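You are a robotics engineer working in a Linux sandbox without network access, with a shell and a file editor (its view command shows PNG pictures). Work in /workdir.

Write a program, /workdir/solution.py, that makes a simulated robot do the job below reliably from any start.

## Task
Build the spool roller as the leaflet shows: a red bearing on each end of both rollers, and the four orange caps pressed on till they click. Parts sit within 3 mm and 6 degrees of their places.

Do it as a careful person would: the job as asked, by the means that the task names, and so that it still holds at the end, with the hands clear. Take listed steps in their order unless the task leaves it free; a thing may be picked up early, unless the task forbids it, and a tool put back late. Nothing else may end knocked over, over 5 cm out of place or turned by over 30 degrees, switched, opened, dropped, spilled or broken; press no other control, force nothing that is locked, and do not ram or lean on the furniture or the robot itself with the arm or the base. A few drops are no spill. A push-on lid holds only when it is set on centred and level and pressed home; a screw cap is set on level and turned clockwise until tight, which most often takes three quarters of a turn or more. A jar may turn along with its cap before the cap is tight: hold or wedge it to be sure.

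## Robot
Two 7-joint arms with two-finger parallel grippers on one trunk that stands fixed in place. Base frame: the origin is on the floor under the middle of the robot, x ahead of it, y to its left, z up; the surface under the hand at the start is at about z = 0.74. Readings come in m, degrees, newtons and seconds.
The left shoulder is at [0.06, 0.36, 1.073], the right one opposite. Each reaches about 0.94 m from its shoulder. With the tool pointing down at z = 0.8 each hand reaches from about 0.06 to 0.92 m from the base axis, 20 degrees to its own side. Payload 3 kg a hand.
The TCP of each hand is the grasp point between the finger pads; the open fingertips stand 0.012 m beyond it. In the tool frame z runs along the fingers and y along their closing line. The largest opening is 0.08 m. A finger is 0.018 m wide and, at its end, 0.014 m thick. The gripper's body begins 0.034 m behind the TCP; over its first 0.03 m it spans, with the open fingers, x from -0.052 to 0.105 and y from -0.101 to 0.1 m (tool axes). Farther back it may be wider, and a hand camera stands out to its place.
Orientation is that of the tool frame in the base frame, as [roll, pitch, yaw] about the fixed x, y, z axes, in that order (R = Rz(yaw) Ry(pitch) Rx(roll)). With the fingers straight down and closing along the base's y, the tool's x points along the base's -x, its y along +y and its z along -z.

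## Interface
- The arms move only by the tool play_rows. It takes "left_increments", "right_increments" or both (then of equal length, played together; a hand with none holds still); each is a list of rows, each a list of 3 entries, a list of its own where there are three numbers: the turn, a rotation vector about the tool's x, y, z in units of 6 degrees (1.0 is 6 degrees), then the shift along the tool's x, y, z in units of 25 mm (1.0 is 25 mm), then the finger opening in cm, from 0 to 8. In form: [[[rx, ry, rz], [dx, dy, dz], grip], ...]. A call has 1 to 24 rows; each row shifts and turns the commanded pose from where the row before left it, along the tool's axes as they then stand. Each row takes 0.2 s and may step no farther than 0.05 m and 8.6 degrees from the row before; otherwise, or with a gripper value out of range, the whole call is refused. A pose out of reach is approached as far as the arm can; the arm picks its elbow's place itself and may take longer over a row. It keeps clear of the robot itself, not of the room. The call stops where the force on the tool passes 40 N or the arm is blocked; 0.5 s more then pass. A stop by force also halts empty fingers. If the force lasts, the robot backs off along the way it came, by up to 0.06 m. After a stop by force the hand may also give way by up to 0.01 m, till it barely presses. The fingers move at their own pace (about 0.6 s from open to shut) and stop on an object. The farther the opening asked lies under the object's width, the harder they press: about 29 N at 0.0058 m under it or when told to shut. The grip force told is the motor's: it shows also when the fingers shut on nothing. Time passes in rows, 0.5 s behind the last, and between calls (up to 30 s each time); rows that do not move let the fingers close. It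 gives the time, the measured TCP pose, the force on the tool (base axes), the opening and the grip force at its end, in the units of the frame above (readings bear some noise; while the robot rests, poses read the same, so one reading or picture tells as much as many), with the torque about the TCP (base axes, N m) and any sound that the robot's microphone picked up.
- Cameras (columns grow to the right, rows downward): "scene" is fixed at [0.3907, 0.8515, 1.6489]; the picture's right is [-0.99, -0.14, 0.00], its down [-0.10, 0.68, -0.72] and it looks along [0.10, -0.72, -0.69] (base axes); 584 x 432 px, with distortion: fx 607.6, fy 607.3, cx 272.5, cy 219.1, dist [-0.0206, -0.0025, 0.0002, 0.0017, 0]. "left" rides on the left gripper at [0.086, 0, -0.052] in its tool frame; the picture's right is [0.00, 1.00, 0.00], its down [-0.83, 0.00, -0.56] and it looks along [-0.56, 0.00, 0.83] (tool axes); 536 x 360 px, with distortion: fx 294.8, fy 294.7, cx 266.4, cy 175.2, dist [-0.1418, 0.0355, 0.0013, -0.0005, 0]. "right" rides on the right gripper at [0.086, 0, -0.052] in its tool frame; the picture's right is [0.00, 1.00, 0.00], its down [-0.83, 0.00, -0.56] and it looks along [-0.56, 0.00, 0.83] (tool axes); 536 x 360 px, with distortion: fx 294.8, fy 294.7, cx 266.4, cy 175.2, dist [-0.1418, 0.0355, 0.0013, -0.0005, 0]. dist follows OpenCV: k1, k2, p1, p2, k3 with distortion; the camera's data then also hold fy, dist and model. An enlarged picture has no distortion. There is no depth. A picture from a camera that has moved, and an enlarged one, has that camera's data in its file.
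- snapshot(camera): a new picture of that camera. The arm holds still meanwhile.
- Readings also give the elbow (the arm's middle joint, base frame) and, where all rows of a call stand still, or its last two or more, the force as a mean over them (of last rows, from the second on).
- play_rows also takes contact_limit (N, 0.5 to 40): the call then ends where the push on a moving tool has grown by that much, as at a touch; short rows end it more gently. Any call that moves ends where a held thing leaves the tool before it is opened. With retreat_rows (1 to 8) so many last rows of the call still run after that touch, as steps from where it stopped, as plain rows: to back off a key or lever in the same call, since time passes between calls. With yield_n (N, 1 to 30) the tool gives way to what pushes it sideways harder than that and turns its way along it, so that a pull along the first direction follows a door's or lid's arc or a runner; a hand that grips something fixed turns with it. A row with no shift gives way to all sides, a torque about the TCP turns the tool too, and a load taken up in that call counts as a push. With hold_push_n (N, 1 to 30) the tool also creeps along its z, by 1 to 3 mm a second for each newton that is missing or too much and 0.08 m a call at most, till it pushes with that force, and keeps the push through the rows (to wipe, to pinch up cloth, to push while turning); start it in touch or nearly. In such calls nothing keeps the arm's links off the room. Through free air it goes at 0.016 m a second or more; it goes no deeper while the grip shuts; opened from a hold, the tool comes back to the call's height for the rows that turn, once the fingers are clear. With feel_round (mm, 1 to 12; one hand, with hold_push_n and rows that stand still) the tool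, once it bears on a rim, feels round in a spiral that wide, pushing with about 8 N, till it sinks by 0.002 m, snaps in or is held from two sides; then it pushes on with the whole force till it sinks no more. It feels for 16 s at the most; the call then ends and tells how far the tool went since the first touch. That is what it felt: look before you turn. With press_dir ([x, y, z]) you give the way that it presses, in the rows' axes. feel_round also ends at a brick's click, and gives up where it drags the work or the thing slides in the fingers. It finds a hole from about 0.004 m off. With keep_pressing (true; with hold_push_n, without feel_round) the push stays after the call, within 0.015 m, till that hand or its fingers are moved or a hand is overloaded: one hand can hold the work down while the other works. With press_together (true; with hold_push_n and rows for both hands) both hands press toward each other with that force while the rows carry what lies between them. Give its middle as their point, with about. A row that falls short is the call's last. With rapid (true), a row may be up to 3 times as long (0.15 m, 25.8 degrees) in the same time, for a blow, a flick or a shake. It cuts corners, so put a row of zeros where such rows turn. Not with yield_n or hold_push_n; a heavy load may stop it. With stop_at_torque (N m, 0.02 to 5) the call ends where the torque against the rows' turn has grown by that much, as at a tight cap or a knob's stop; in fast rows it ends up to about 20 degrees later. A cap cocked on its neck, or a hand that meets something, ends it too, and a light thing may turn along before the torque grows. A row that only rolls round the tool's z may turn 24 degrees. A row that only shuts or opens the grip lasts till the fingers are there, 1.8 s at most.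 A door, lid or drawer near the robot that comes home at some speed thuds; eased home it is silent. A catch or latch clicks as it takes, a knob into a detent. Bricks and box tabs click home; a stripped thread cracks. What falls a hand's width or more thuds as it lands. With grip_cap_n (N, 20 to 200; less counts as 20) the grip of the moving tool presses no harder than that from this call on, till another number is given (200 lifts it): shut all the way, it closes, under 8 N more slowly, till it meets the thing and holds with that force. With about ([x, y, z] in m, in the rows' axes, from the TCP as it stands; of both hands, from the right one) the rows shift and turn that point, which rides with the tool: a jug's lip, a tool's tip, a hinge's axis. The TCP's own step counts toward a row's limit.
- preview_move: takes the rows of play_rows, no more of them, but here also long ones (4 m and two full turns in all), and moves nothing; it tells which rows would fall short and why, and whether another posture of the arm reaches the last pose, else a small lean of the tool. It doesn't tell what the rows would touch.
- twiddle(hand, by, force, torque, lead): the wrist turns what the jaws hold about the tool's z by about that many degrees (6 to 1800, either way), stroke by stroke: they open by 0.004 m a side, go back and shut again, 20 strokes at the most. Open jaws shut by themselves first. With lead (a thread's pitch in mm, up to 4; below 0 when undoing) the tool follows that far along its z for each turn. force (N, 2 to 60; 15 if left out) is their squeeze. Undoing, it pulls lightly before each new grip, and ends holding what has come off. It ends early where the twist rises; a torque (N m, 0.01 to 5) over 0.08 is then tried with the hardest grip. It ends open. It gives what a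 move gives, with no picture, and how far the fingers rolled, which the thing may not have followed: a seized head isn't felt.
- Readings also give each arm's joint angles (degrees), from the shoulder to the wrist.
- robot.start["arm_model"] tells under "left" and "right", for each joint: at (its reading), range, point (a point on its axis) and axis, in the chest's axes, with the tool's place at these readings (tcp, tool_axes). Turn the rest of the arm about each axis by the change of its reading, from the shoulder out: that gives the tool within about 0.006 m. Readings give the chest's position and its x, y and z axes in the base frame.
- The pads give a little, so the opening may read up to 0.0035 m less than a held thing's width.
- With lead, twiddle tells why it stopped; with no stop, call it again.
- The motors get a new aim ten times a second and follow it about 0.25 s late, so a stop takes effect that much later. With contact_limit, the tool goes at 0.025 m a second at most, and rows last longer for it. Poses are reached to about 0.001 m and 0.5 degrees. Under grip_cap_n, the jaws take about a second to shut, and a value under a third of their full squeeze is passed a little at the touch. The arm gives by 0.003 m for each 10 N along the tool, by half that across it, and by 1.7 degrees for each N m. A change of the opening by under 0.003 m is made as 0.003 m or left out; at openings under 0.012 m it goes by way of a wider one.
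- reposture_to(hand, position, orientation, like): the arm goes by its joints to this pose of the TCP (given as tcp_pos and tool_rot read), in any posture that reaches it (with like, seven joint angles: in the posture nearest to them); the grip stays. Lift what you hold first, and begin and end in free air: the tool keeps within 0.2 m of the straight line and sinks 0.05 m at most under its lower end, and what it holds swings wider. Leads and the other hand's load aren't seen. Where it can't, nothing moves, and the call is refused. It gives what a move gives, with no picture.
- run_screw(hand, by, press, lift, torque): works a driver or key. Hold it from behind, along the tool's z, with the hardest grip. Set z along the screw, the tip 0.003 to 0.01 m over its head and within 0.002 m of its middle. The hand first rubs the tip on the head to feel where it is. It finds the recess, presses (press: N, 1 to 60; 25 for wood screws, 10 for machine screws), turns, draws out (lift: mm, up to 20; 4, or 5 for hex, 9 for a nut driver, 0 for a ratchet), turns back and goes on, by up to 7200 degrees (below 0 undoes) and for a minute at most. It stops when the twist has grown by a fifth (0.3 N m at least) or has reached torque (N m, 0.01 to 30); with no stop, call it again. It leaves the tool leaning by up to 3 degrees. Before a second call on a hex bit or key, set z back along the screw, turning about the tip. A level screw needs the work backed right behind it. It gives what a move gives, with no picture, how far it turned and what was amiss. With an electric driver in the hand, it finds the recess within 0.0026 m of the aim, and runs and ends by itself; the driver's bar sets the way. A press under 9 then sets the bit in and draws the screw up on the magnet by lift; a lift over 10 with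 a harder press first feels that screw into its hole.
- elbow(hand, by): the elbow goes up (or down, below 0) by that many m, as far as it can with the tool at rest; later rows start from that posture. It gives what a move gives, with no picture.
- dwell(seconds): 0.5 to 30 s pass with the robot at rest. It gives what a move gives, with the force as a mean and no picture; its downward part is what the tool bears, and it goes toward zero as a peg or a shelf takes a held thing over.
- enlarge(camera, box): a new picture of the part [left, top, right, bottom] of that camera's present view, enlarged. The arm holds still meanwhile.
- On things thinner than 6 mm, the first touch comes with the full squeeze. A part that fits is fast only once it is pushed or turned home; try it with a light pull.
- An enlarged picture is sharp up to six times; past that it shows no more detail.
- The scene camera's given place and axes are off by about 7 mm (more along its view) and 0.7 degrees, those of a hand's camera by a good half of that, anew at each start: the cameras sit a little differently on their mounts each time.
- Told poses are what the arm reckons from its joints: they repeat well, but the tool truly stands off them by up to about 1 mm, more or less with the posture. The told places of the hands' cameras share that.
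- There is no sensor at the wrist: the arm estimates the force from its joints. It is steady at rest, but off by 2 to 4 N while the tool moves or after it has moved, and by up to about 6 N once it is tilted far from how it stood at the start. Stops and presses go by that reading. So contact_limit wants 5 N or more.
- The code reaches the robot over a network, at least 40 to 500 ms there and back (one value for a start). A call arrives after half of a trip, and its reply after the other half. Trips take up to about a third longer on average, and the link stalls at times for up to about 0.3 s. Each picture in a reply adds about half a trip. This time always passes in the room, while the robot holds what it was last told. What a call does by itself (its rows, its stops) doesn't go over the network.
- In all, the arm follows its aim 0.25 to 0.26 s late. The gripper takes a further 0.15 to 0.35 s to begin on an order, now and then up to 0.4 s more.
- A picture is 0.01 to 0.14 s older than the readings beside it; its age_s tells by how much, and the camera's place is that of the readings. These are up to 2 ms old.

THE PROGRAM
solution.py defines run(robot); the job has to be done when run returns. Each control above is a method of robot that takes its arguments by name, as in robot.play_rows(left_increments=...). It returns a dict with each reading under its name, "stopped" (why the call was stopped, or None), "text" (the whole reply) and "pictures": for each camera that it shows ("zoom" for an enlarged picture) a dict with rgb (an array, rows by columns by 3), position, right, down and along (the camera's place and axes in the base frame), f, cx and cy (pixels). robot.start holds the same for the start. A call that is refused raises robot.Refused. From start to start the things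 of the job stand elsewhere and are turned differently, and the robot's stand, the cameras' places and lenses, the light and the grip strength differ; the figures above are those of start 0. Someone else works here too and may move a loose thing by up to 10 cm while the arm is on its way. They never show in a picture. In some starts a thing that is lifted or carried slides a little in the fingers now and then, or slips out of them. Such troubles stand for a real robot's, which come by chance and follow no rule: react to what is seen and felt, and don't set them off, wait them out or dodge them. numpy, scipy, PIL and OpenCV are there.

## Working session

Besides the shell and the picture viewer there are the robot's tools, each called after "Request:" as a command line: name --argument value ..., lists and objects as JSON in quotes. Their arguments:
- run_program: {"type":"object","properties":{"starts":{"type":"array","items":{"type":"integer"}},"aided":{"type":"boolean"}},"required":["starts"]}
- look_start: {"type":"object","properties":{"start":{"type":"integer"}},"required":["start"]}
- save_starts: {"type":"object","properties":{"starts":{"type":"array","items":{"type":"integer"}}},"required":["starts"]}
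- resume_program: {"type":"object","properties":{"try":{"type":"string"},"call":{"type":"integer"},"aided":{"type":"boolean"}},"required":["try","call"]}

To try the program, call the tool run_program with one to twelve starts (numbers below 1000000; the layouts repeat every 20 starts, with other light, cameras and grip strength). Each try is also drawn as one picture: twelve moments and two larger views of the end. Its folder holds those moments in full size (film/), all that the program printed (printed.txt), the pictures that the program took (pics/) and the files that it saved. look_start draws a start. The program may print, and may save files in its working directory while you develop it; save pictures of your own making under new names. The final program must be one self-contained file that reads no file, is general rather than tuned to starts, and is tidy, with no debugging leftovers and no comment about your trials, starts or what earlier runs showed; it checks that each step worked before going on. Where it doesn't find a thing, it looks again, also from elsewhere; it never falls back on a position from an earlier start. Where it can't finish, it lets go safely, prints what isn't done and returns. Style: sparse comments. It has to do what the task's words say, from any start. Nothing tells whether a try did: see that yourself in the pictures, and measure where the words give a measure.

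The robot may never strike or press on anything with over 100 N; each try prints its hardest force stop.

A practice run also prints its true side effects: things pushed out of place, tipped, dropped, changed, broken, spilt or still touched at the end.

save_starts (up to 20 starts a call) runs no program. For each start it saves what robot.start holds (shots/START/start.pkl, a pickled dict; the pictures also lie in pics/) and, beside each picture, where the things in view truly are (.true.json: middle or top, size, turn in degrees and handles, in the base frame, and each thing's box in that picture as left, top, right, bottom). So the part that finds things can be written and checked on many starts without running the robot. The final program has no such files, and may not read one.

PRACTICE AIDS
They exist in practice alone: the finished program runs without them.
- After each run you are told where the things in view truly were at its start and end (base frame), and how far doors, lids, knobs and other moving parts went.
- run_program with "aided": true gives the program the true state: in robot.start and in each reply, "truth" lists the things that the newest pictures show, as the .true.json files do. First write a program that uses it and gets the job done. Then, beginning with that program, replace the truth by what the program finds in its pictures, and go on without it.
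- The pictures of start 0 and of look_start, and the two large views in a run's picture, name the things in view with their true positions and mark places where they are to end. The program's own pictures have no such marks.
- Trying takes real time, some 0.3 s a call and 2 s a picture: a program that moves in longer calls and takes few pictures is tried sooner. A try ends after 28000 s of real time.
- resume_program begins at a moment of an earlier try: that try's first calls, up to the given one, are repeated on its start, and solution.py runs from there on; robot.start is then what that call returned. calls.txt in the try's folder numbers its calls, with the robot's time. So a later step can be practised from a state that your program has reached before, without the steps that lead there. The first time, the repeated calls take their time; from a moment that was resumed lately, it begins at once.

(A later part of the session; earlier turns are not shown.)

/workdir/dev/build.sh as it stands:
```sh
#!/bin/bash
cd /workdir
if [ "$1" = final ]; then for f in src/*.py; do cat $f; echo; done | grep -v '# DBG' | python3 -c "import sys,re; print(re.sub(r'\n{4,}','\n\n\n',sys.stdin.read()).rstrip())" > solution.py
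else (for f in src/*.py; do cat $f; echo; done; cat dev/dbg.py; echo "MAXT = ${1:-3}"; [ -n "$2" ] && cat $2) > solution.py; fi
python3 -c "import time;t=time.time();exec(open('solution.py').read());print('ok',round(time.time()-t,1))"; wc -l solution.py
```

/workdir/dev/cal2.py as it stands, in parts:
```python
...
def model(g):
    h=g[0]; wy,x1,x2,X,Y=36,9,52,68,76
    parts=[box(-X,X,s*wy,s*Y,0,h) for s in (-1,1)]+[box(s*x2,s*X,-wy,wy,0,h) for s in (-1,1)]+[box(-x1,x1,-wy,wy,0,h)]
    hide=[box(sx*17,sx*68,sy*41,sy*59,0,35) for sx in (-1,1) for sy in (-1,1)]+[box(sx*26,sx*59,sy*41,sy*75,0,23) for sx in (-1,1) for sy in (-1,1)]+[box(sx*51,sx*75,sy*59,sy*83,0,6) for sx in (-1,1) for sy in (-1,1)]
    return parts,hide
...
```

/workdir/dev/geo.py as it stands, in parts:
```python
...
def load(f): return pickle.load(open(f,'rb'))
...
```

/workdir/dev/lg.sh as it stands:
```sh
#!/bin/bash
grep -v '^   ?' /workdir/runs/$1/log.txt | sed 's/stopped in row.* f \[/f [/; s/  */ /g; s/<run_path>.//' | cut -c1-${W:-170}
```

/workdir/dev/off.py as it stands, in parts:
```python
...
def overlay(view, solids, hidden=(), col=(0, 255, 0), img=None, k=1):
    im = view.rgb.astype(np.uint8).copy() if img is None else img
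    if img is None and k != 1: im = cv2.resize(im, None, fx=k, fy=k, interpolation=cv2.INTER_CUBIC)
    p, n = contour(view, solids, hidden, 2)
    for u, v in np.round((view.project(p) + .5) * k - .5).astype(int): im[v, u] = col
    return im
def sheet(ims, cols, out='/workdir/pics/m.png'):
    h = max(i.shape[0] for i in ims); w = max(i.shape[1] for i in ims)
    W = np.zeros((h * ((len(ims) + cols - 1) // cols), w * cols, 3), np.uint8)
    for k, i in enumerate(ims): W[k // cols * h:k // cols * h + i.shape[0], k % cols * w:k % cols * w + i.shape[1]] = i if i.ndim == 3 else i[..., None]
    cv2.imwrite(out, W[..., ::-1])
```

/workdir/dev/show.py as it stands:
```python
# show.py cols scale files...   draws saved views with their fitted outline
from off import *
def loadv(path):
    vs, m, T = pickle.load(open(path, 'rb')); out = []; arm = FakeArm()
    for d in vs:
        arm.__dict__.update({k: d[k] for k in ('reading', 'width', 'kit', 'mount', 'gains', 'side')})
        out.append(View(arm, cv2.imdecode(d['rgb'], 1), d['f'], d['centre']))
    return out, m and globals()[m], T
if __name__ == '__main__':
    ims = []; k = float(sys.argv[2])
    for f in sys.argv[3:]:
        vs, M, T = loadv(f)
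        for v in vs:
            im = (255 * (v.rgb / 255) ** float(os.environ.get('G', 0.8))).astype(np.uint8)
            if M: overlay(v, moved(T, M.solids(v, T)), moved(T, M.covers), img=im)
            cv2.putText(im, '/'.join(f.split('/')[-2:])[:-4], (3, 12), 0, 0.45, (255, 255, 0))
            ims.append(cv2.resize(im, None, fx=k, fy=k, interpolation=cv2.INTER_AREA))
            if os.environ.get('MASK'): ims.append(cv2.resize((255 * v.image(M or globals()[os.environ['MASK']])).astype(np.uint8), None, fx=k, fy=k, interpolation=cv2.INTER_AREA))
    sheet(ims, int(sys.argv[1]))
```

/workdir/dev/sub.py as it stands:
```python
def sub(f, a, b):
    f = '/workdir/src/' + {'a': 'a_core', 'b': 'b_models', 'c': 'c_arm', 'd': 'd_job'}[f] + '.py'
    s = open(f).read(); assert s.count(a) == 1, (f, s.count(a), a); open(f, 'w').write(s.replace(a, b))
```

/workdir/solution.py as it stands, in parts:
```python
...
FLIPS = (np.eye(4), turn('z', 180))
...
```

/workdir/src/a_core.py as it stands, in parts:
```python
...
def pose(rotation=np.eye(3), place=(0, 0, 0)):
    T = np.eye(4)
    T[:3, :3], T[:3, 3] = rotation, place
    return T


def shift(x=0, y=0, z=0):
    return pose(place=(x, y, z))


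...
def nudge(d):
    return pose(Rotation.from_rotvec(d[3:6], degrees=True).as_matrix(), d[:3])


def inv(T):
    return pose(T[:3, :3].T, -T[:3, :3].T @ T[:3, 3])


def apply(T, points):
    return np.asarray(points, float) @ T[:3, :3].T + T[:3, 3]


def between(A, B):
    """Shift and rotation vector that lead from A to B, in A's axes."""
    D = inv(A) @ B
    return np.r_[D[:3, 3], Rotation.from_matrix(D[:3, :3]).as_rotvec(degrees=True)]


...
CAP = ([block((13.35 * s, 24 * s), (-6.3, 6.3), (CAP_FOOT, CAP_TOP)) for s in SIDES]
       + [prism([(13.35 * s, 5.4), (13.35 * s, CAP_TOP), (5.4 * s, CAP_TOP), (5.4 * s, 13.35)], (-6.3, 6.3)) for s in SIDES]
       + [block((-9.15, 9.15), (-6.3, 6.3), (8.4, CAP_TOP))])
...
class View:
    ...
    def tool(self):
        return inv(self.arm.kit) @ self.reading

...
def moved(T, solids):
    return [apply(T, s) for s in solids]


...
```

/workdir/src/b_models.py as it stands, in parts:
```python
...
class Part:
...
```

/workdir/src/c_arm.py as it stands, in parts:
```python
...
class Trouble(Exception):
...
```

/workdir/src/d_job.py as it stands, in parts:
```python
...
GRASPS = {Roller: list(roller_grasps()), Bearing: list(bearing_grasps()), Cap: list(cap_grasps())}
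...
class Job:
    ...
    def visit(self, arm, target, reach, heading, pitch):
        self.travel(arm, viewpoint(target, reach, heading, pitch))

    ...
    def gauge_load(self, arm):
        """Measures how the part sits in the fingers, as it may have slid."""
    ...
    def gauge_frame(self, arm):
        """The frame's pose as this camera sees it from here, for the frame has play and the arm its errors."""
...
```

View /workdir/pics/m.png

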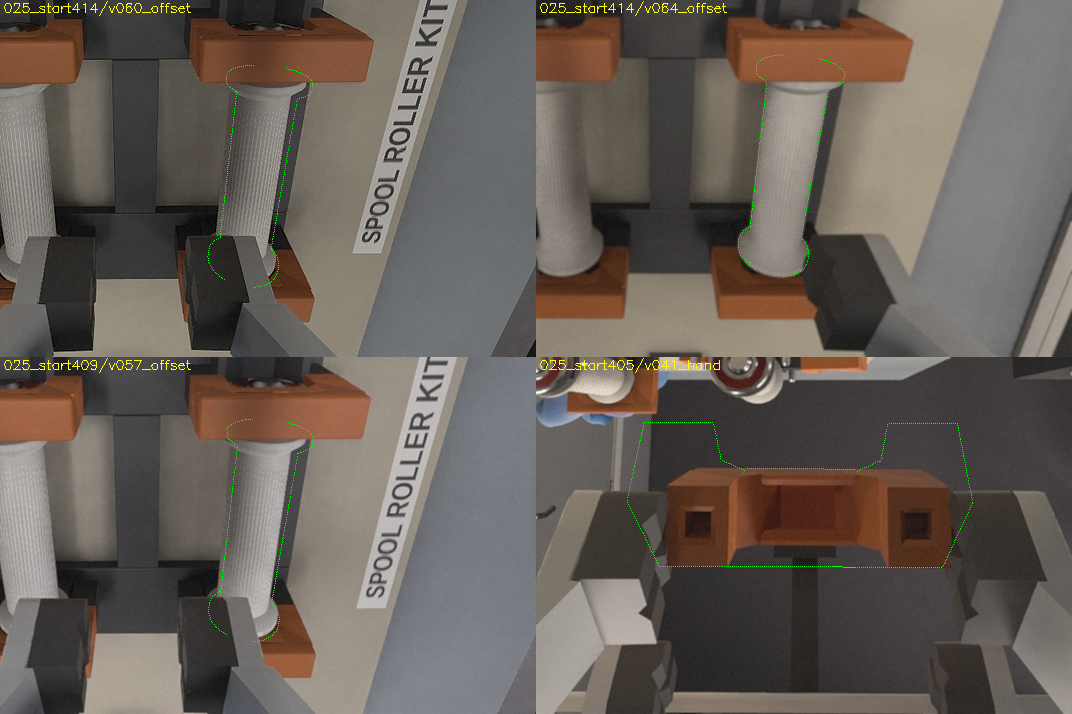

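```bash
cd /workdir/dev && python3 - <<'E'
from sub import sub
sub('d', '''        """A last look at the rollers and the caps, which hold the bearings in."""
        for arm in sorted(self.arms.values(), key=lambda arm: arm in self.parked):
            self.visit(arm, (0, 30 * arm.side, 30), 150, -90 * arm.side, 10)
            frame = self.gauge_frame(arm)
            for slot in self.slots:
                if (slot.model is Cap and slot.y == arm.side) or (slot.model is Roller and slot.x == arm.side):
''', '''        """A last look at the caps, which lock the other parts in."""
        for arm in sorted(self.arms.values(), key=lambda arm: arm in self.parked):
            arm.opening = 80
            self.visit(arm, (0, 30 * arm.side, 30), 150, -90 * arm.side, 10)
            frame = self.gauge_frame(arm)
            for slot in self.slots:
                if slot.model is Cap and slot.y == arm.side:
''')
sub('d', "raise Trouble('a part is out of place')", "raise Trouble('a cap is out of place')")
sub('d', '''        x, y, z = part.place[:3, 3] - self.place[:3, 3]
''', '''        if self.clicked:
            return np.linalg.norm(part.middle - self.middle) < 15
        x, y, z = part.place[:3, 3] - self.place[:3, 3]
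''')
sub('d', '''            pivot = pose(tool[:3, :3], apply(expected, model.middle))
            starts = [pivot @ nudge([x, 0, z, 0, pitch, 0]) @ inv(pivot) @ expected
                      for x, z, pitch in itertools.product((-6, 0, 6), (-3, 3, 9), (-15, 0, 15))]
''', '''            pivot = tool @ shift(z=6)
            starts = [pivot @ nudge([x, 0, z, 0, pitch, 0]) @ inv(pivot) @ expected
                      for x, z, pitch in itertools.product((-6, 0, 6), (-3, 3, 9), range(-45, 46, 15))]
''')
E
cat off.py; cd ..; for d in runs/025_*; do W=150 dev/lg.sh $(basename $d) | grep -B2 'stop f \[' | grep -B2 -v 'heard.*snap' | tail -0; done; grep -h -B3 -i 'force' runs/025_start402/log.txt | cut -c1-220 | head; grep -h -B3 -i 'force' runs/025_start414/log.txt | cut -c1-220| head
```

```text
import sys, pickle, json, glob, os, time
import numpy as np, cv2
np.set_printoptions(precision=2, suppress=True, linewidth=170)
for _f in sorted(glob.glob('/workdir/src/*.py')): exec(compile(open(_f).read(), _f, 'exec'))
log=keep=lambda *a,**k:None
class FakeArm:
    def __init__(s): s.mount = np.eye(4); s.tool = np.eye(4); s.width = 80; s.gains = np.ones(3, np.float32) / 150
def loadview(path, arm):
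    p = pickle.load(open(path, 'rb'))
    arm.tool = pose(p['tR'], 1000 * p['tp']); arm.width = 1000 * p['w']
    return View(p, arm)
S010 = [0, 1, 2, 3, 6, 7, 9, 12, 14, 16, 18, 19]
def overlay(view, solids, hidden=(), col=(0, 255, 0), img=None, k=1):
    im = view.rgb.astype(np.uint8).copy() if img is None else img
    if img is None and k != 1: im = cv2.resize(im, None, fx=k, fy=k, interpolation=cv2.INTER_CUBIC)
    p, n = contour(view, solids, hidden, 2)
    for u, v in np.round((view.project(p) + .5) * k - .5).astype(int): im[v, u] = col
    return im
def sheet(ims, cols, out='/workdir/pics/m.png'):
    h = max(i.shape[0] for i in ims); w = max(i.shape[1] for i in ims)
    W = np.zeros((h * ((len(ims) + cols - 1) // cols), w * cols, 3), np.uint8)
    for k, i in enumerate(ims): W[k // cols * h:k // cols * h + i.shape[0], k % cols * w:k % cols * w + i.shape[1]] = i if i.ndim == 3 else i[..., None]
    cv2.imwrite(out, W[..., ::-1])
left in hand [-0.47  0.21 -0.08 -0.35  1.02  0.07] 1.0
left offset bearing [ 0.45 -0.2   0.11 -0.14  0.   -0.32] 0.87
left cap short 1.65 [-0.06  0.57 -1.66 -0.08  0.06 -0.03]
left heard snap stop stopped in row 9 (left hand): the force on the tool changed by as much as was asked; the commanded pose now lies on the row's line, as far along as th f [ 0.9 -0.5  2.7] t 235.6
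--
right cap short 6.04 [-0.26 -0.05 -6.04  0.05  0.08  0.02]
right heard None stop stopped in row 2 (right hand): it sank and bears again, or is held from two sides; the commanded pose is now the measured one f [ 0.9 -0.4  2.1] t 285.2
right felt 1.84 [ 1.36  1.02 -1.84  0.64 -0.71 -0.48]
right heard snap stop stopped in row 8 (right hand): the force on the tool changed by as much as was asked; the commanded pose now lies on the row's line, as far along as t f [ 1.7 -0.5  3.6] t 291.4
--
left in hand [0.3  0.03 0.48 0.06 0.73 0.16] 0.97
left offset bearing [ 0.13  0.02  0.15 -0.37  0.    0.01] 0.89
left cap short 1.63 [ 0.24 -0.2  -1.64  0.15 -0.03  0.14]
left heard snap stop stopped in row 9 (left hand): the force on the tool changed by as much as was asked; the commanded pose now lies on the row's line, as far along as th f [0.9 0.8 3.9] t 261.5
--
left in hand [ 0.09  0.76  0.2  -0.05  0.85 -0.24] 0.97
left offset bearing [ 0.31 -0.05  0.11 -0.56 -0.    0.01] 0.88
left cap short 1.56 [ 0.04  0.32 -1.55 -0.02 -0.17  0.05]
left heard snap stop stopped in row 8 (left hand): the force on the tool changed by as much as was asked; the commanded pose now lies on the row's line, as far along as th f [0.5 0.  3.3] t 369.7
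--
```

```bash
cd /workdir/dev && cat > t_gauge.py <<'E'
from show import *
vs, M, T = loadv('/workdir/runs/025_start405/v041_hand.pkl'); view = vs[0]; tool = view.tool
cands = [tool @ inv(g.tool) for g in GRASPS[Cap] if g.then == 'pass over' and g.cost == 1]
expected = min(cands, key=lambda P: np.linalg.norm(between(P, T)[3:]))
class A: pass
arm = A(); arm.load = Part(Cap, inv(tool) @ expected); arm.tool = tool; arm.look = lambda *a: view; arm.name = 'r'
log = print; import show, off; off.log = print
t = time.time(); Job.gauge_load(None, arm); print(time.time() - t)
im = overlay(view, moved(tool @ arm.load.place, CAP)); sheet([im], 1)
E
python3 t_gauge.py; cd ..; grep -n -i "force\|stop" runs/025_start402/calls.txt | grep -v "as was asked" | head -5; head -3 runs/025_start402/calls.txt; W=150 dev/lg.sh 025_start402 | grep -B1 -A1 'press' | grep -v 'offset\|short'; W=150 dev/lg.sh 025_start414 | grep 'heard' | tail -8
```

```text
r in hand [-0.57  0.68  6.92 -0.23 47.75  0.98] 0.98
2.6440792083740234
1 2.8 s play_rows
2 5.2 s play_rows
3 5.3 s enlarge
left heard snap stop f [ 0.9 -0.5 2.7] t 235.6
left press 2.01 [ 0.9 -0.5 2.7] snap
--
right heard snap stop f [ 1.7 -0.5 3.6] t 291.4
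right press 2.05 [ 1.7 -0.5 3.6] snap
--
right heard snap stop f [-3.1 -2.3 7.6] t 350.6
right press 1.81 [-3.1 -2.3 7.6] snap
--
left heard snap stop f [-2.7 1. 5.1] t 431.9
left press 2.25 [-2.7 1. 5.1] snap
left heard snap stop f [0.9 0.8 3.9] t 261.5
left heard snap stop f [0.5 0. 3.3] t 369.7
right heard None stop f [-0.3 0.9 1.2] t 460.1
right heard snap stop f [-0.7 -1.4 1.5] t 466.5
right heard snap stop f [-0.5 -0.7 3.3] t 561.5
right heard None stop f [-1.6 0.1 -0.5] t 756.6
```

View /workdir/pics/m.png

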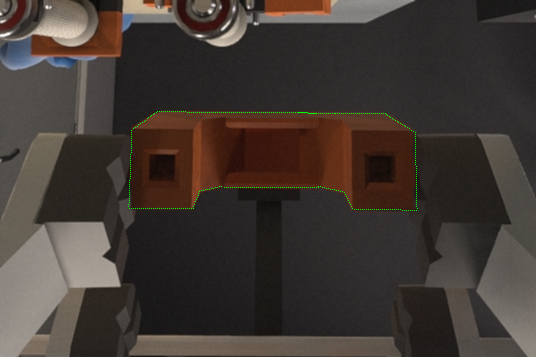

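```bash
cd /workdir/dev && python3 - <<'E'
from sub import sub
sub('d', '''        take = min((place @ flip @ grasp.tool for flip in FLIPS), key=lambda T: abs(between(T, take)[5]))
''', '''        take = min((place @ flip @ grasp.tool for flip in FLIPS), key=lambda T: abs(between(T, take)[5]))
        if np.linalg.norm(between(taker.tool, take)[3:]) > 25:
            raise Trouble(f'the {model.name} has turned in the fingers')
''')
E
cd .. && dev/build.sh final && cp solution.py dev/final_a.py && python3 -m pyflakes solution.py 2>&1 | head; awk 'length>130' solution.py | wc -l;  awk 'length>120' solution.py | wc -l; grep -n '#' solution.py; dev/build.sh 8
```

```text
ok 1.1
1417 solution.py
python3.13: No module named pyflakes
4
24
11:# ---------------------------------------------------------------- geometry
66:# ---------------------------------------------------------------- the kit
67:# Kit axes: origin under the frame's middle on the board, y along the rollers, z up.
68:# Part axes: as in the finished assembly, with the origin on the roller's axis.
99:# ---------------------------------------------------------------- the gripper, in tool axes
116:# ---------------------------------------------------------------- pictures
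301:# ---------------------------------------------------------------- what things look like
432:# ---------------------------------------------------------------- finding things
553:# ---------------------------------------------------------------- free space
604:# ---------------------------------------------------------------- the arms
799:# ---------------------------------------------------------------- grasps, in the part's axes
803:# Ways to set a cap down, with their costs: upright, or near enough to its side to fall onto it.
880:# ---------------------------------------------------------------- the job
937:    # ------------------------------------------------------------ looking
1064:    # ------------------------------------------------------------ picking up
1162:    # ------------------------------------------------------------ passing over
1215:    # ------------------------------------------------------------ putting in
1300:            # A cap that is on its pins must not be pulled up, as the frame would come with it.
1333:    # ------------------------------------------------------------ the whole
ok 1.2
1472 solution.py
```

Request:
run_program --starts '[500,506,507,511,512,513,515,517,514,505,503,519]' --aided false

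```text
start 500: the program ran to its end; ended at 524 s after 336 calls; force stops 0; side effects: none; picture: runs/026_start500/film.png
truly, at the start (base frame, m): white roller middle [0.66, 0.125, 0.771], turned -178.0 degrees; white roller middle [0.66, -0.285, 0.771], turned -178.0 degrees; red ball bearing middle [0.585, 0.07, 0.765], turned -180.0 degrees; red ball bearing middle [0.585, 0.15, 0.765], turned -180.0 degrees; red ball bearing middle [0.585, -0.23, 0.765], turned -180.0 degrees; red ball bearing middle [0.585, -0.31, 0.765], turned -180.0 degrees; orange bearing cap middle [0.452, 0.064, 0.757], turned -158.0 degrees; orange bearing cap middle [0.489, 0.222, 0.758], turned 58.0 degrees; orange bearing cap middle [0.537, -0.241, 0.758], turned 161.0 degrees; orange bearing cap middle [0.486, -0.316, 0.758], turned -37.0 degrees; black roller frame middle [0.58, -0.08, 0.769], turned -90.0 degrees; spool roller kit board middle [0.58, -0.08, 0.753], turned -90.0 degrees; leaflet middle [0.876, -0.1, 0.873], turned -106.0 degrees
truly, at the end (base frame, m): white roller middle [0.622, -0.081, 0.78], turned 180.0 degrees; white roller middle [0.538, -0.079, 0.78], turned -180.0 degrees; red ball bearing middle [0.622, -0.031, 0.78], turned 153.0 degrees; red ball bearing middle [0.538, -0.031, 0.78], turned -174.0 degrees; red ball bearing middle [0.538, -0.13, 0.78], turned -176.0 degrees; red ball bearing middle [0.622, -0.129, 0.78], turned 7.0 degrees; orange bearing cap middle [0.538, -0.129, 0.787], turned 90.0 degrees; orange bearing cap middle [0.622, -0.13, 0.787], turned 90.0 degrees; orange bearing cap middle [0.622, -0.031, 0.787], turned -90.0 degrees; orange bearing cap middle [0.538, -0.031, 0.787], turned -90.0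 degrees; black roller frame middle [0.58, -0.08, 0.769], turned -90.0 degrees; spool roller kit board middle [0.58, -0.08, 0.753], turned -90.0 degrees; leaflet middle [0.876, -0.1, 0.873], turned -106.0 degrees
The spool roller is built.

start 506: the program ran to its end; ended at 521 s after 333 calls; force stops 0; side effects: none; picture: runs/026_start506/film.png
truly, at the start (base frame, m): white roller middle [0.66, 0.175, 0.771], turned -179.0 degrees; white roller middle [0.66, -0.235, 0.771], turned -179.0 degrees; red ball bearing middle [0.585, 0.12, 0.765], turned 179.0 degrees; red ball bearing middle [0.585, 0.2, 0.765], turned 179.0 degrees; red ball bearing middle [0.585, -0.18, 0.765], turned 179.0 degrees; red ball bearing middle [0.585, -0.26, 0.765], turned 179.0 degrees; orange bearing cap middle [0.462, 0.074, 0.758], turned 129.0 degrees; orange bearing cap middle [0.445, 0.263, 0.755], turned 180.0 degrees; orange bearing cap middle [0.5, -0.195, 0.758], turned 176.0 degrees; orange bearing cap middle [0.623, -0.276, 0.758], turned 177.0 degrees; blue cloth middle [0.764, 0.415, 0.763], its own corners [[0.687, 0.438, 0.741], [0.694, 0.326, 0.747], [0.841, 0.449, 0.741], [0.748, 0.476, 0.758]], 21% lying open; black roller frame middle [0.58, -0.03, 0.769], turned -90.0 degrees; spool roller kit board middle [0.58, -0.03, 0.753], turned -90.0 degrees
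truly, at the end (base frame, m): white roller middle [0.538, -0.029, 0.78], turned 0.0 degrees; white roller middle [0.622, -0.029, 0.78], turned 180.0 degrees; red ball bearing middle [0.622, 0.019, 0.78], turned -57.0 degrees; red ball bearing middle [0.538, 0.02, 0.78], turned -4.0 degrees; red ball bearing middle [0.622, -0.079, 0.78], turned 179.0 degrees; red ball bearing middle [0.538, -0.079, 0.78], turned 170.0 degrees; orange bearing cap middle [0.622, -0.079, 0.787], turned 90.0 degrees; orange bearing cap middle [0.538, -0.079, 0.787], turned 90.0 degrees; orange bearing cap middle [0.538, 0.02, 0.787], turned -90.0 degrees; orange bearing cap middle [0.622, 0.02, 0.787], turned -90.0 degrees; blue cloth middle [0.764, 0.415, 0.763], its own corners [[0.687, 0.438, 0.741], [0.694, 0.326, 0.747], [0.841, 0.449, 0.741], [0.748, 0.476, 0.758]], 21% lying open; black roller frame middle [0.58, -0.03, 0.769], turned -90.0 degrees; spool roller kit board middle [0.58, -0.03, 0.753], turned -90.0 degrees
The spool roller is built.

start 507: the program ran to its end; ended at 498 s after 287 calls; force stops 0; side effects: none; picture: runs/026_start507/film.png
truly, at the start (base frame, m): white roller middle [0.56, 0.075, 0.771], turned -179.0 degrees; white roller middle [0.56, -0.335, 0.771], turned -179.0 degrees; red ball bearing middle [0.485, 0.02, 0.765], turned 179.0 degrees; red ball bearing middle [0.485, 0.1, 0.765], turned 179.0 degrees; red ball bearing middle [0.485, -0.28, 0.765], turned 179.0 degrees; red ball bearing middle [0.485, -0.36, 0.765], turned 179.0 degrees; orange bearing cap middle [0.387, 0.019, 0.758], turned -164.0 degrees; orange bearing cap middle [0.422, -0.294, 0.758], turned -52.0 degrees; orange bearing cap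 middle [0.441, -0.393, 0.758], turned 107.0 degrees; blue cloth middle [0.664, 0.315, 0.763], its own corners [[0.587, 0.339, 0.741], [0.594, 0.226, 0.747], [0.741, 0.349, 0.741], [0.648, 0.377, 0.758]], 21% lying open; black roller frame middle [0.48, -0.13, 0.769], turned -90.0 degrees; spool roller kit board middle [0.48, -0.13, 0.753], turned -90.0 degrees; leaflet middle [0.766, -0.18, 0.873], turned -80.0 degrees
truly, at the end (base frame, m): white roller middle [0.438, -0.129, 0.78], turned 0.0 degrees; white roller middle [0.522, -0.129, 0.78], turned 0.0 degrees; red ball bearing middle [0.522, -0.081, 0.78], turned 0.0 degrees; red ball bearing middle [0.438, -0.081, 0.78], turned 0.0 degrees; red ball bearing middle [0.522, -0.18, 0.78], turned 172.0 degrees; red ball bearing middle [0.438, -0.179, 0.78], turned 164.0 degrees; orange bearing cap middle [0.522, -0.18, 0.787], turned 90.0 degrees; orange bearing cap middle [0.438, -0.179, 0.787], turned 90.0 degrees; orange bearing cap middle [0.438, -0.081, 0.787], turned -90.0 degrees; orange bearing cap middle [0.522, -0.081, 0.787], turned -90.0 degrees; blue cloth middle [0.664, 0.315, 0.763], its own corners [[0.587, 0.339, 0.741], [0.594, 0.226, 0.747], [0.741, 0.349, 0.741], [0.648, 0.377, 0.758]], 21% lying open; black roller frame middle [0.48, -0.13, 0.769], turned -90.0 degrees; spool roller kit board middle [0.48, -0.13, 0.753], turned -90.0 degrees; leaflet middle [0.766, -0.18, 0.873], turned -80.0 degrees
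The spool roller is built.

start 511: the program ran to its end; ended at 563 s after 380 calls; force stops 0; side effects: none; picture: runs/026_start511/film.png
truly, at the start (base frame, m): white roller middle [0.56, 0.275, 0.771], turned -177.0 degrees; white roller middle [0.56, -0.135, 0.771], turned -177.0 degrees; red ball bearing middle [0.485, 0.22, 0.765], turned -179.0 degrees; red ball bearing middle [0.485, 0.3, 0.765], turned -179.0 degrees; red ball bearing middle [0.485, -0.08, 0.765], turned -179.0 degrees; red ball bearing middle [0.485, -0.16, 0.765], turned -179.0 degrees; orange bearing cap middle [0.386, 0.205, 0.758], turned -5.0 degrees; orange bearing cap middle [0.394, 0.364, 0.758], turned 1.0 degrees; orange bearing cap middle [0.334, -0.084, 0.746], turned 169.0 degrees; orange bearing cap middle [0.39, -0.193, 0.758], turned 20.0 degrees; black roller frame middle [0.48, 0.07, 0.769], turned -90.0 degrees; spool roller kit board middle [0.48, 0.07, 0.753], turned -90.0 degrees; leaflet middle [0.761, 0.162, 0.873], turned -101.0 degrees; blue cloth middle [0.664, 0.515, 0.763], its own corners [[0.587, 0.538, 0.741], [0.594, 0.426, 0.747], [0.741, 0.549, 0.741], [0.648, 0.576, 0.758]], 21% lying open
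truly, at the end (base frame, m): white roller middle [0.438, 0.07, 0.78], turned 0.0 degrees; white roller middle [0.522, 0.07, 0.78], turned 0.0 degrees; red ball bearing middle [0.438, 0.118, 0.78], turned 0.0 degrees; red ball bearing middle [0.522, 0.119, 0.78], turned -1.0 degrees; red ball bearing middle [0.438, 0.02, 0.78], turned 172.0 degrees; red ball bearing middle [0.522, 0.02, 0.78], turned 173.0 degrees; orange bearing cap middle [0.522, 0.02, 0.787], turned 90.0 degrees; orange bearing cap middle [0.438, 0.02, 0.787], turned 90.0 degrees; orange bearing cap middle [0.438, 0.119, 0.787], turned -90.0 degrees; orange bearing cap middle [0.522, 0.119, 0.787], turned -90.0 degrees; black roller frame middle [0.48, 0.069, 0.769], turned -90.0 degrees; spool roller kit board middle [0.48, 0.07, 0.753], turned -90.0 degrees; leaflet middle [0.761, 0.162, 0.873], turned -101.0 degrees; blue cloth middle [0.664, 0.515, 0.763], its own corners [[0.587, 0.538, 0.741], [0.594, 0.426, 0.747], [0.741, 0.549, 0.741], [0.648, 0.576, 0.758]], 21% lying open
Starting a step over: the left arm was stopped on its way.
Starting a step over: a cap is no longer where it was.
The spool roller is built.

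start 512: the program ran to its end; ended at 438 s after 296 calls; force stops 0; side effects: none; picture: runs/026_start512/film.png
truly, at the start (base frame, m): white roller middle [0.66, 0.125, 0.771], turned -179.0 degrees; white roller middle [0.66, -0.285, 0.771], turned -179.0 degrees; red ball bearing middle [0.585, 0.07, 0.765], turned 179.0 degrees; red ball bearing middle [0.585, 0.15, 0.765], turned 179.0 degrees; red ball bearing middle [0.585, -0.23, 0.765], turned 179.0 degrees; red ball bearing middle [0.585, -0.31, 0.765], turned 179.0 degrees; orange bearing cap middle [0.513, 0.035, 0.758], turned -92.0 degrees; orange bearing cap middle [0.618, 0.243, 0.758], turned 90.0 degrees; orange bearing cap middle [0.51, -0.23, 0.764], turned -90.0 degrees; orange bearing cap middle [0.463, -0.335, 0.758], turned 0.0 degrees; black roller frame middle [0.58, -0.08, 0.769], turned -90.0 degrees; spool roller kit board middle [0.58, -0.08, 0.753], turned -90.0 degrees; blue cloth middle [0.764, 0.365, 0.763], its own corners [[0.687, 0.388, 0.741], [0.694, 0.276, 0.747], [0.841, 0.399, 0.741], [0.748, 0.426, 0.758]], 21% lying open; leaflet middle [0.883, -0.065, 0.873], turned -93.0 degrees
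truly, at the end (base frame, m): white roller middle [0.538, -0.08, 0.78], turned 0.0 degrees; white roller middle [0.622, -0.08, 0.78], turned 0.0 degrees; red ball bearing middle [0.622, -0.032, 0.78], turned 1.0 degrees; red ball bearing middle [0.538, -0.031, 0.78], turned -1.0 degrees; red ball bearing middle [0.622, -0.13, 0.78], turned 170.0 degrees; red ball bearing middle [0.538, -0.13, 0.78], turned 174.0 degrees; orange bearing cap middle [0.538, -0.13, 0.787], turned 90.0 degrees; orange bearing cap middle [0.538, -0.031, 0.787], turned 90.0 degrees; orange bearing cap middle [0.622, -0.13, 0.787], turned -90.0 degrees; orange bearing cap middle [0.622, -0.031, 0.787], turned -90.0 degrees; black roller frame middle [0.58, -0.081, 0.769], turned -90.0 degrees; spool roller kit board middle [0.58, -0.08, 0.753], turned -90.0 degrees; blue cloth middle [0.764, 0.365, 0.763], its own corners [[0.687, 0.388, 0.741], [0.694, 0.276, 0.747], [0.841, 0.399, 0.741], [0.748, 0.426, 0.758]], 21% lying open; leaflet middle [0.883, -0.065, 0.873], turned -93.0 degrees
The spool roller is built.

start 513: the program ran to its end; ended at 567 s after 376 calls; force stops 0; side effects: none; picture: runs/026_start513/film.png
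truly, at the start (base frame, m): white roller middle [0.61, 0.275, 0.771], turned -179.0 degrees; white roller middle [0.61, -0.135, 0.771], turned -179.0 degrees; red ball bearing middle [0.535, 0.22, 0.765], turned 179.0 degrees; red ball bearing middle [0.535, 0.3, 0.765], turned 179.0 degrees; red ball bearing middle [0.535, -0.08, 0.765], turned 179.0 degrees; red ball bearing middle [0.535, -0.16, 0.765], turned 179.0 degrees; orange bearing cap middle [0.489, 0.198, 0.758], turned 143.0 degrees; orange bearing cap middle [0.397, 0.373, 0.755], turned -179.0 degrees; orange bearing cap middle [0.476, -0.09, 0.758], turned 109.0 degrees; orange bearing cap middle [0.446, -0.188, 0.758], turned -161.0 degrees; black roller frame middle [0.53, 0.07, 0.769], turned -90.0 degrees; spool roller kit board middle [0.53, 0.07, 0.753], turned -90.0 degrees; leaflet middle [0.832, 0.055, 0.873], turned -89.0 degrees; blue cloth middle [0.714, 0.515, 0.763], its own corners [[0.637, 0.539, 0.741], [0.644, 0.426, 0.747], [0.791, 0.549, 0.741], [0.698, 0.577, 0.758]], 21% lying open
truly, at the end (base frame, m): white roller middle [0.488, 0.069, 0.78], turned 1.0 degrees; white roller middle [0.572, 0.071, 0.78], turned 0.0 degrees; red ball bearing middle [0.488, 0.119, 0.78], turned -26.0 degrees; red ball bearing middle [0.572, 0.119, 0.78], turned 0.0 degrees; red ball bearing middle [0.488, 0.021, 0.78], turned 31.0 degrees; red ball bearing middle [0.572, 0.021, 0.78], turned 178.0 degrees; orange bearing cap middle [0.572, 0.021, 0.787], turned 90.0 degrees; orange bearing cap middle [0.488, 0.021, 0.787], turned 90.0 degrees; orange bearing cap middle [0.488, 0.119, 0.787], turned -90.0 degrees; orange bearing cap middle [0.572, 0.12, 0.787], turned -90.0 degrees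; black roller frame middle [0.53, 0.07, 0.769], turned -90.0 degrees; spool roller kit board middle [0.53, 0.07, 0.753], turned -90.0 degrees; leaflet middle [0.832, 0.055, 0.873], turned -89.0 degrees; blue cloth middle [0.714, 0.515, 0.763], its own corners [[0.637, 0.539, 0.741], [0.644, 0.426, 0.747], [0.791, 0.549, 0.741], [0.698, 0.577, 0.758]], 21% lying open
Starting a step over: the left arm was stopped on its way.
The spool roller is built.

start 515: the program ran to its end; ended at 440 s after 287 calls; force stops 1, the hardest at 40 N; side effects: none; picture: runs/026_start515/film.png
truly, at the start (base frame, m): white roller middle [0.51, 0.175, 0.771], turned -177.0 degrees; white roller middle [0.51, -0.235, 0.771], turned -177.0 degrees; red ball bearing middle [0.435, 0.12, 0.765], turned -180.0 degrees; red ball bearing middle [0.435, 0.2, 0.765], turned -180.0 degrees; red ball bearing middle [0.435, -0.18, 0.765], turned -180.0 degrees; red ball bearing middle [0.435, -0.26, 0.765], turned -180.0 degrees; orange bearing cap middle [0.379, 0.102, 0.758], turned 84.0 degrees; orange bearing cap middle [0.351, 0.234, 0.758], turned -60.0 degrees; orange bearing cap middle [0.316, -0.182, 0.758], turned 180.0 degrees; orange bearing cap middle [0.367, -0.242, 0.758], turned 95.0 degrees; leaflet middle [0.7, 0.041, 0.873], turned -82.0 degrees; black roller frame middle [0.43, -0.03, 0.769], turned -90.0 degrees; spool roller kit board middle [0.43, -0.03, 0.753], turned -90.0 degrees; blue cloth middle [0.614, 0.415, 0.763], its own corners [[0.537, 0.439, 0.741], [0.544, 0.326, 0.747], [0.691, 0.449, 0.741], [0.598, 0.477, 0.758]], 21% lying open
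truly, at the end (base frame, m): white roller middle [0.388, -0.031, 0.78], turned -180.0 degrees; white roller middle [0.472, -0.029, 0.78], turned 0.0 degrees; red ball bearing middle [0.388, 0.019, 0.78], turned -174.0 degrees; red ball bearing middle [0.472, -0.079, 0.78], turned 178.0 degrees; red ball bearing middle [0.389, -0.079, 0.78], turned 4.0 degrees; orange bearing cap middle [0.388, -0.079, 0.787], turned 90.0 degrees; orange bearing cap middle [0.472, -0.079, 0.787], turned 90.0 degrees; orange bearing cap middle [0.388, 0.019, 0.787], turned -90.0 degrees; orange bearing cap middle [0.472, 0.02, 0.787], turned -90.0 degrees; leaflet middle [0.7, 0.041, 0.873], turned -82.0 degrees; black roller frame middle [0.43, -0.03, 0.769], turned -90.0 degrees; spool roller kit board middle [0.43, -0.03, 0.753], turned -90.0 degrees; blue cloth middle [0.614, 0.415, 0.763], its own corners [[0.537, 0.439, 0.741], [0.544, 0.326, 0.747], [0.691, 0.449, 0.741], [0.598, 0.477, 0.758]], 21% lying open
The spool roller is built.

start 517: the program ran to its end; ended at 555 s after 341 calls; force stops 0; side effects: none; picture: runs/026_start517/film.png
truly, at the start (base frame, m): white roller middle [0.56, 0.175, 0.771], turned -177.0 degrees; white roller middle [0.56, -0.235, 0.771], turned -177.0 degrees; red ball bearing middle [0.485, 0.12, 0.765], turned -180.0 degrees; red ball bearing middle [0.485, 0.2, 0.765], turned -180.0 degrees; red ball bearing middle [0.485, -0.18, 0.765], turned -180.0 degrees; red ball bearing middle [0.485, -0.26, 0.765], turned -180.0 degrees; orange bearing cap middle [0.438, 0.146, 0.758], turned 36.0 degrees; orange bearing cap middle [0.401, 0.247, 0.758], turned -21.0 degrees; orange bearing cap middle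 [0.384, -0.193, 0.758], turned 6.0 degrees; orange bearing cap middle [0.441, -0.237, 0.758], turned 25.0 degrees; black roller frame middle [0.48, -0.03, 0.769], turned -90.0 degrees; leaflet middle [0.743, -0.016, 0.873], turned -93.0 degrees; spool roller kit board middle [0.48, -0.03, 0.753], turned -90.0 degrees; blue cloth middle [0.664, 0.415, 0.763], its own corners [[0.587, 0.439, 0.741], [0.594, 0.326, 0.747], [0.741, 0.449, 0.741], [0.648, 0.477, 0.758]], 21% lying open
truly, at the end (base frame, m): white roller middle [0.438, -0.029, 0.78], turned 0.0 degrees; white roller middle [0.522, -0.029, 0.78], turned -180.0 degrees; red ball bearing middle [0.438, 0.019, 0.78], turned 1.0 degrees; red ball bearing middle [0.522, 0.02, 0.78], turned -5.0 degrees; red ball bearing middle [0.522, -0.079, 0.78], turned -7.0 degrees; red ball bearing middle [0.438, -0.079, 0.78], turned 165.0 degrees; orange bearing cap middle [0.438, -0.079, 0.787], turned 90.0 degrees; orange bearing cap middle [0.522, -0.079, 0.787], turned 90.0 degrees; orange bearing cap middle [0.438, 0.019, 0.787], turned -89.0 degrees; orange bearing cap middle [0.522, 0.02, 0.787], turned -89.0 degrees; black roller frame middle [0.48, -0.03, 0.769], turned -90.0 degrees; leaflet middle [0.743, -0.016, 0.873], turned -93.0 degrees; spool roller kit board middle [0.48, -0.03, 0.753], turned -90.0 degrees; blue cloth middle [0.664, 0.415, 0.763], its own corners [[0.587, 0.439, 0.741], [0.594, 0.326, 0.747], [0.741, 0.449, 0.741], [0.648, 0.477, 0.758]], 21% lying open
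Starting a step over: a cap is no longer where it was.
The spool roller is built.

start 514: the program ran to its end; ended at 622 s after 358 calls; force stops 0; side effects: none; picture: runs/026_start514/film.png
truly, at the start (base frame, m): white roller middle [0.56, 0.125, 0.771], turned -180.0 degrees; white roller middle [0.56, -0.285, 0.771], turned -179.0 degrees; red ball bearing middle [0.485, 0.07, 0.765], turned 179.0 degrees; red ball bearing middle [0.485, 0.15, 0.765], turned 179.0 degrees; red ball bearing middle [0.485, -0.23, 0.765], turned 179.0 degrees; red ball bearing middle [0.485, -0.31, 0.765], turned 179.0 degrees; orange bearing cap middle [0.347, -0.03, 0.756], turned -180.0 degrees; orange bearing cap middle [0.344, 0.148, 0.755], turned 169.0 degrees; orange bearing cap middle [0.38, -0.238, 0.758], turned -151.0 degrees; orange bearing cap middle [0.48, -0.355, 0.758], turned 151.0 degrees; blue cloth middle [0.664, 0.365, 0.763], its own corners [[0.587, 0.389, 0.741], [0.594, 0.276, 0.747], [0.741, 0.399, 0.741], [0.648, 0.427, 0.758]], 21% lying open; leaflet middle [0.768, -0.042, 0.873], turned -84.0 degrees; black roller frame middle [0.48, -0.08, 0.769], turned -90.0 degrees; spool roller kit board middle [0.48, -0.08, 0.753], turned -90.0 degrees
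truly, at the end (base frame, m): white roller middle [0.438, -0.08, 0.78], turned -180.0 degrees; white roller middle [0.522, -0.08, 0.78], turned 0.0 degrees; red ball bearing middle [0.438, -0.031, 0.78], turned -177.0 degrees; red ball bearing middle [0.522, -0.031, 0.78], turned -2.0 degrees; red ball bearing middle [0.522, -0.13, 0.78], turned -180.0 degrees; red ball bearing middle [0.438, -0.13, 0.78], turned -8.0 degrees; orange bearing cap middle [0.438, -0.13, 0.787], turned 90.0 degrees; orange bearing cap middle [0.522, -0.13, 0.787], turned 90.0 degrees; orange bearing cap middle [0.522, -0.031, 0.787], turned -90.0 degrees; orange bearing cap middle [0.438, -0.031, 0.787], turned -90.0 degrees; blue cloth middle [0.664, 0.365, 0.763], its own corners [[0.587, 0.389, 0.741], [0.594, 0.276, 0.747], [0.741, 0.399, 0.741], [0.648, 0.427, 0.758]], 21% lying open; leaflet middle [0.768, -0.042, 0.873], turned -84.0 degrees; black roller frame middle [0.48, -0.08, 0.769], turned -90.0 degrees; spool roller kit board middle [0.48, -0.08, 0.753], turned -90.0 degrees
The spool roller is built.

start 505: the program ran to its end; ended at 454 s after 307 calls; force stops 0; side effects: none; picture: runs/026_start505/film.png
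truly, at the start (base frame, m): white roller middle [0.61, 0.125, 0.771], turned -178.0 degrees; white roller middle [0.61, -0.285, 0.771], turned -178.0 degrees; red ball bearing middle [0.535, 0.07, 0.765], turned 180.0 degrees; red ball bearing middle [0.535, 0.15, 0.765], turned 180.0 degrees; red ball bearing middle [0.535, -0.23, 0.765], turned 180.0 degrees; red ball bearing middle [0.535, -0.31, 0.765], turned 180.0 degrees; orange bearing cap middle [0.519, 0.021, 0.758], turned 89.0 degrees; orange bearing cap middle [0.434, 0.166, 0.758], turned -76.0 degrees; orange bearing cap middle [0.422, -0.24, 0.758], turned 6.0 degrees; orange bearing cap middle [0.481, -0.345, 0.758], turned 85.0 degrees; leaflet middle [0.824, -0.135, 0.873], turned -84.0 degrees; blue cloth middle [0.714, 0.365, 0.763], its own corners [[0.637, 0.389, 0.741], [0.644, 0.276, 0.747], [0.791, 0.399, 0.741], [0.698, 0.427, 0.758]], 21% lying open; black roller frame middle [0.53, -0.08, 0.769], turned -90.0 degrees; spool roller kit board middle [0.53, -0.08, 0.753], turned -90.0 degrees
truly, at the end (base frame, m): white roller middle [0.488, -0.079, 0.78], turned 0.0 degrees; white roller middle [0.572, -0.079, 0.78], turned 180.0 degrees; red ball bearing middle [0.572, -0.031, 0.78], turned 177.0 degrees; red ball bearing middle [0.488, -0.031, 0.78], turned -1.0 degrees; red ball bearing middle [0.488, -0.129, 0.78], turned 180.0 degrees; red ball bearing middle [0.572, -0.129, 0.78], turned -178.0 degrees; orange bearing cap middle [0.488, -0.129, 0.787], turned 90.0 degrees; orange bearing cap middle [0.572, -0.13, 0.787], turned 90.0 degrees; orange bearing cap middle [0.488, -0.031, 0.787], turned -90.0 degrees; orange bearing cap middle [0.572, -0.031, 0.787], turned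 -90.0 degrees; leaflet middle [0.824, -0.135, 0.873], turned -84.0 degrees; blue cloth middle [0.714, 0.365, 0.763], its own corners [[0.637, 0.389, 0.741], [0.644, 0.276, 0.747], [0.791, 0.399, 0.741], [0.698, 0.427, 0.758]], 21% lying open; black roller frame middle [0.53, -0.08, 0.769], turned -90.0 degrees; spool roller kit board middle [0.53, -0.08, 0.753], turned -90.0 degrees
The spool roller is built.

start 503: the program ran to its end; ended at 495 s after 317 calls; force stops 0; side effects: none; picture: runs/026_start503/film.png
truly, at the start (base frame, m): white roller middle [0.51, 0.125, 0.771], turned -177.0 degrees; white roller middle [0.51, -0.285, 0.771], turned -177.0 degrees; red ball bearing middle [0.435, 0.07, 0.765], turned -179.0 degrees; red ball bearing middle [0.435, 0.15, 0.765], turned -179.0 degrees; red ball bearing middle [0.435, -0.23, 0.765], turned -179.0 degrees; red ball bearing middle [0.435, -0.31, 0.765], turned -179.0 degrees; orange bearing cap middle [0.309, 0.083, 0.758], turned 171.0 degrees; orange bearing cap middle [0.435, 0.181, 0.758], turned 82.0 degrees; orange bearing cap middle [0.28, -0.239, 0.752], turned 142.0 degrees; orange bearing cap middle [0.324, -0.314, 0.758], turned 121.0 degrees; leaflet middle [0.722, 0.007, 0.873], turned -82.0 degrees; blue cloth middle [0.614, 0.365, 0.763], its own corners [[0.537, 0.389, 0.741], [0.544, 0.276, 0.747], [0.691, 0.399, 0.741], [0.598, 0.427, 0.758]], 21% lying open; black roller frame middle [0.43, -0.08, 0.769], turned -90.0 degrees; spool roller kit board middle [0.43, -0.08, 0.753], turned -90.0 degrees
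truly, at the end (base frame, m): white roller middle [0.388, -0.081, 0.78], turned 1.0 degrees; white roller middle [0.472, -0.079, 0.78], turned 0.0 degrees; red ball bearing middle [0.472, -0.031, 0.78], turned -1.0 degrees; red ball bearing middle [0.388, -0.031, 0.78], turned -13.0 degrees; red ball bearing middle [0.472, -0.129, 0.78], turned -180.0 degrees; red ball bearing middle [0.388, -0.13, 0.78], turned 112.0 degrees; orange bearing cap middle [0.472, -0.129, 0.787], turned 90.0 degrees; orange bearing cap middle [0.388, -0.13, 0.787], turned 90.0 degrees; orange bearing cap middle [0.388, -0.031, 0.787], turned -90.0 degrees; orange bearing cap middle [0.472, -0.031, 0.787], turned -90.0 degrees; leaflet middle [0.722, 0.007, 0.873], turned -82.0 degrees; blue cloth middle [0.614, 0.365, 0.763], its own corners [[0.537, 0.389, 0.741], [0.544, 0.276, 0.747], [0.691, 0.399, 0.741], [0.598, 0.427, 0.758]], 21% lying open; black roller frame middle [0.43, -0.08, 0.769], turned -90.0 degrees; spool roller kit board middle [0.43, -0.08, 0.753], turned -90.0 degrees
The spool roller is built.

start 519: the program ran to its end; ended at 516 s after 341 calls; force stops 0; side effects: none; picture: runs/026_start519/film.png
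truly, at the start (base frame, m): white roller middle [0.51, 0.225, 0.771], turned -179.0 degrees; white roller middle [0.51, -0.185, 0.771], turned -179.0 degrees; red ball bearing middle [0.435, 0.17, 0.765], turned 179.0 degrees; red ball bearing middle [0.435, 0.25, 0.765], turned 179.0 degrees; red ball bearing middle [0.435, -0.13, 0.765], turned 179.0 degrees; red ball bearing middle [0.435, -0.21, 0.765], turned 179.0 degrees; orange bearing cap middle [0.299, 0.111, 0.756], turned 155.0 degrees; orange bearing cap middle [0.402, 0.29, 0.758], turned -82.0 degrees; orange bearing cap middle [0.36, -0.13, 0.764], turned -90.0 degrees; orange bearing cap middle [0.34, -0.257, 0.758], turned -147.0 degrees; leaflet middle [0.708, -0.071, 0.873], turned -86.0 degrees; blue cloth middle [0.614, 0.465, 0.763], its own corners [[0.537, 0.488, 0.741], [0.544, 0.376, 0.747], [0.691, 0.499, 0.741], [0.598, 0.526, 0.758]], 21% lying open; black roller frame middle [0.43, 0.02, 0.769], turned -90.0 degrees; spool roller kit board middle [0.43, 0.02, 0.753], turned -90.0 degrees
truly, at the end (base frame, m): white roller middle [0.388, 0.02, 0.78], turned 180.0 degrees; white roller middle [0.472, 0.02, 0.78], turned 0.0 degrees; red ball bearing middle [0.388, 0.069, 0.78], turned -3.0 degrees; red ball bearing middle [0.472, 0.069, 0.78], turned -2.0 degrees; orange bearing cap middle [0.388, 0.069, 0.787], turned 90.0 degrees; orange bearing cap middle [0.388, -0.03, 0.787], turned 90.0 degrees; orange bearing cap middle [0.472, -0.03, 0.787], turned -90.0 degrees; orange bearing cap middle [0.472, 0.069, 0.787], turned -90.0 degrees; leaflet middle [0.708, -0.071, 0.873], turned -86.0 degrees; blue cloth middle [0.614, 0.465, 0.763], its own corners [[0.537, 0.488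, 0.741], [0.544, 0.376, 0.747], [0.691, 0.499, 0.741], [0.598, 0.526, 0.758]], 21% lying open; black roller frame middle [0.43, 0.019, 0.769], turned -90.0 degrees; spool roller kit board middle [0.43, 0.02, 0.753], turned -90.0 degrees
Starting a step over: the cap has turned in the fingers.
The spool roller is built.
```

```bash
cd /workdir && for s in 511 513 519; do echo == $s; W=260 dev/lg.sh 026_start$s | grep -v 'sees\|bare' | grep -B6 -A3 -m1 TROUBLE; grep -B1 -m1 TROUBLE runs/026_start$s/log.txt | head -1 | cut -c1-260; done
```

```text
== 511
plan left cap [-94.05 135.04 6.3 ] cost 1.5 1.0 lean 0 twist 70
left recheck [ 0.08 0.08 -0.1 0.65 -0.02 0.02] 1.0 0.97
 truth 
left at grasp [ 0.02 -0.22 0.23 -0.3 0.1 -0.01]
left grip cap w 47.6 for 48
left heard None stop f [ 1.2 -2.1 -0.1] t 260.7
TROUBLE Trouble: the left arm was stopped on its way
left lay down [-85. 196.4 6.8] lean 0.32
plan left cap [-84.92 189.98 6.3 ] cost 1.5 1.0 lean 0 twist -15
left recheck [0. 0. 0. 0. 0. 0.] 0 -1.0
left heard None stop stopped in row 12 (left hand): the arm was blocked (arm near the robot's body); the commanded pose is now the measured one f [ 1.2 -2.1 -0.1] t 260.7
== 513
plan left cap [-132.12 303.61 3.43] cost 5.6 2.15 lean 26 twist -134
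left recheck [-0.72 -0.13 -0.06 0.06 0.27 0.3 ] 0.99 0.98
 truth 
left at grasp [-0.79 -0.19 0.47 0.23 0.02 -0.09]
left grip cap w 47.5 for 48
left heard None stop f [-0.4 -2.2 -0.6] t 370.0
TROUBLE Trouble: the left arm was stopped on its way
left lay down [-85. 256.4 6.8] lean 0.13
right go error [-0.07 2.35 2.58 -0.17 0. -0.38]
plan left cap [-85.88 250.39 6.3 ] cost 1.5 1.0 lean 0 twist -15
left heard None stop stopped in row 7 (left hand): the arm was blocked (arm near the robot's body); the commanded pose is now the measured one f [-0.4 -2.2 -0.6] t 370.0
== 519
right recheck [ 0.44 0.13 -0.11 0.7 -0.07 -0.4 ] 0.99 0.98
 truth 
right at grasp [-0.42 -0.67 -0.27 -0.1 -0. 0.07]
right grip cap w 47.7 for 48
pass at -70 190 [26.6, 1.4, -7.5, 161.7, 90.9, 42.2, -155.2]
right in hand [ 0.47 0.18 5.17 1.13 40.82 0.99] 0.99
TROUBLE Trouble: the cap has turned in the fingers
right lay down [ -85. -196.18 11.45] lean 25.85
plan right cap [ -83.54 -191.63 6.3 ] cost 1.0 1.0 lean 0 twist 15
right recheck [ 0.86 0.07 0.9 0.76 -0.06 -0.08] 0.99 0.84
right in hand [ 0.47  0.18  5.17  1.13 40.82  0.99] 0.99
```

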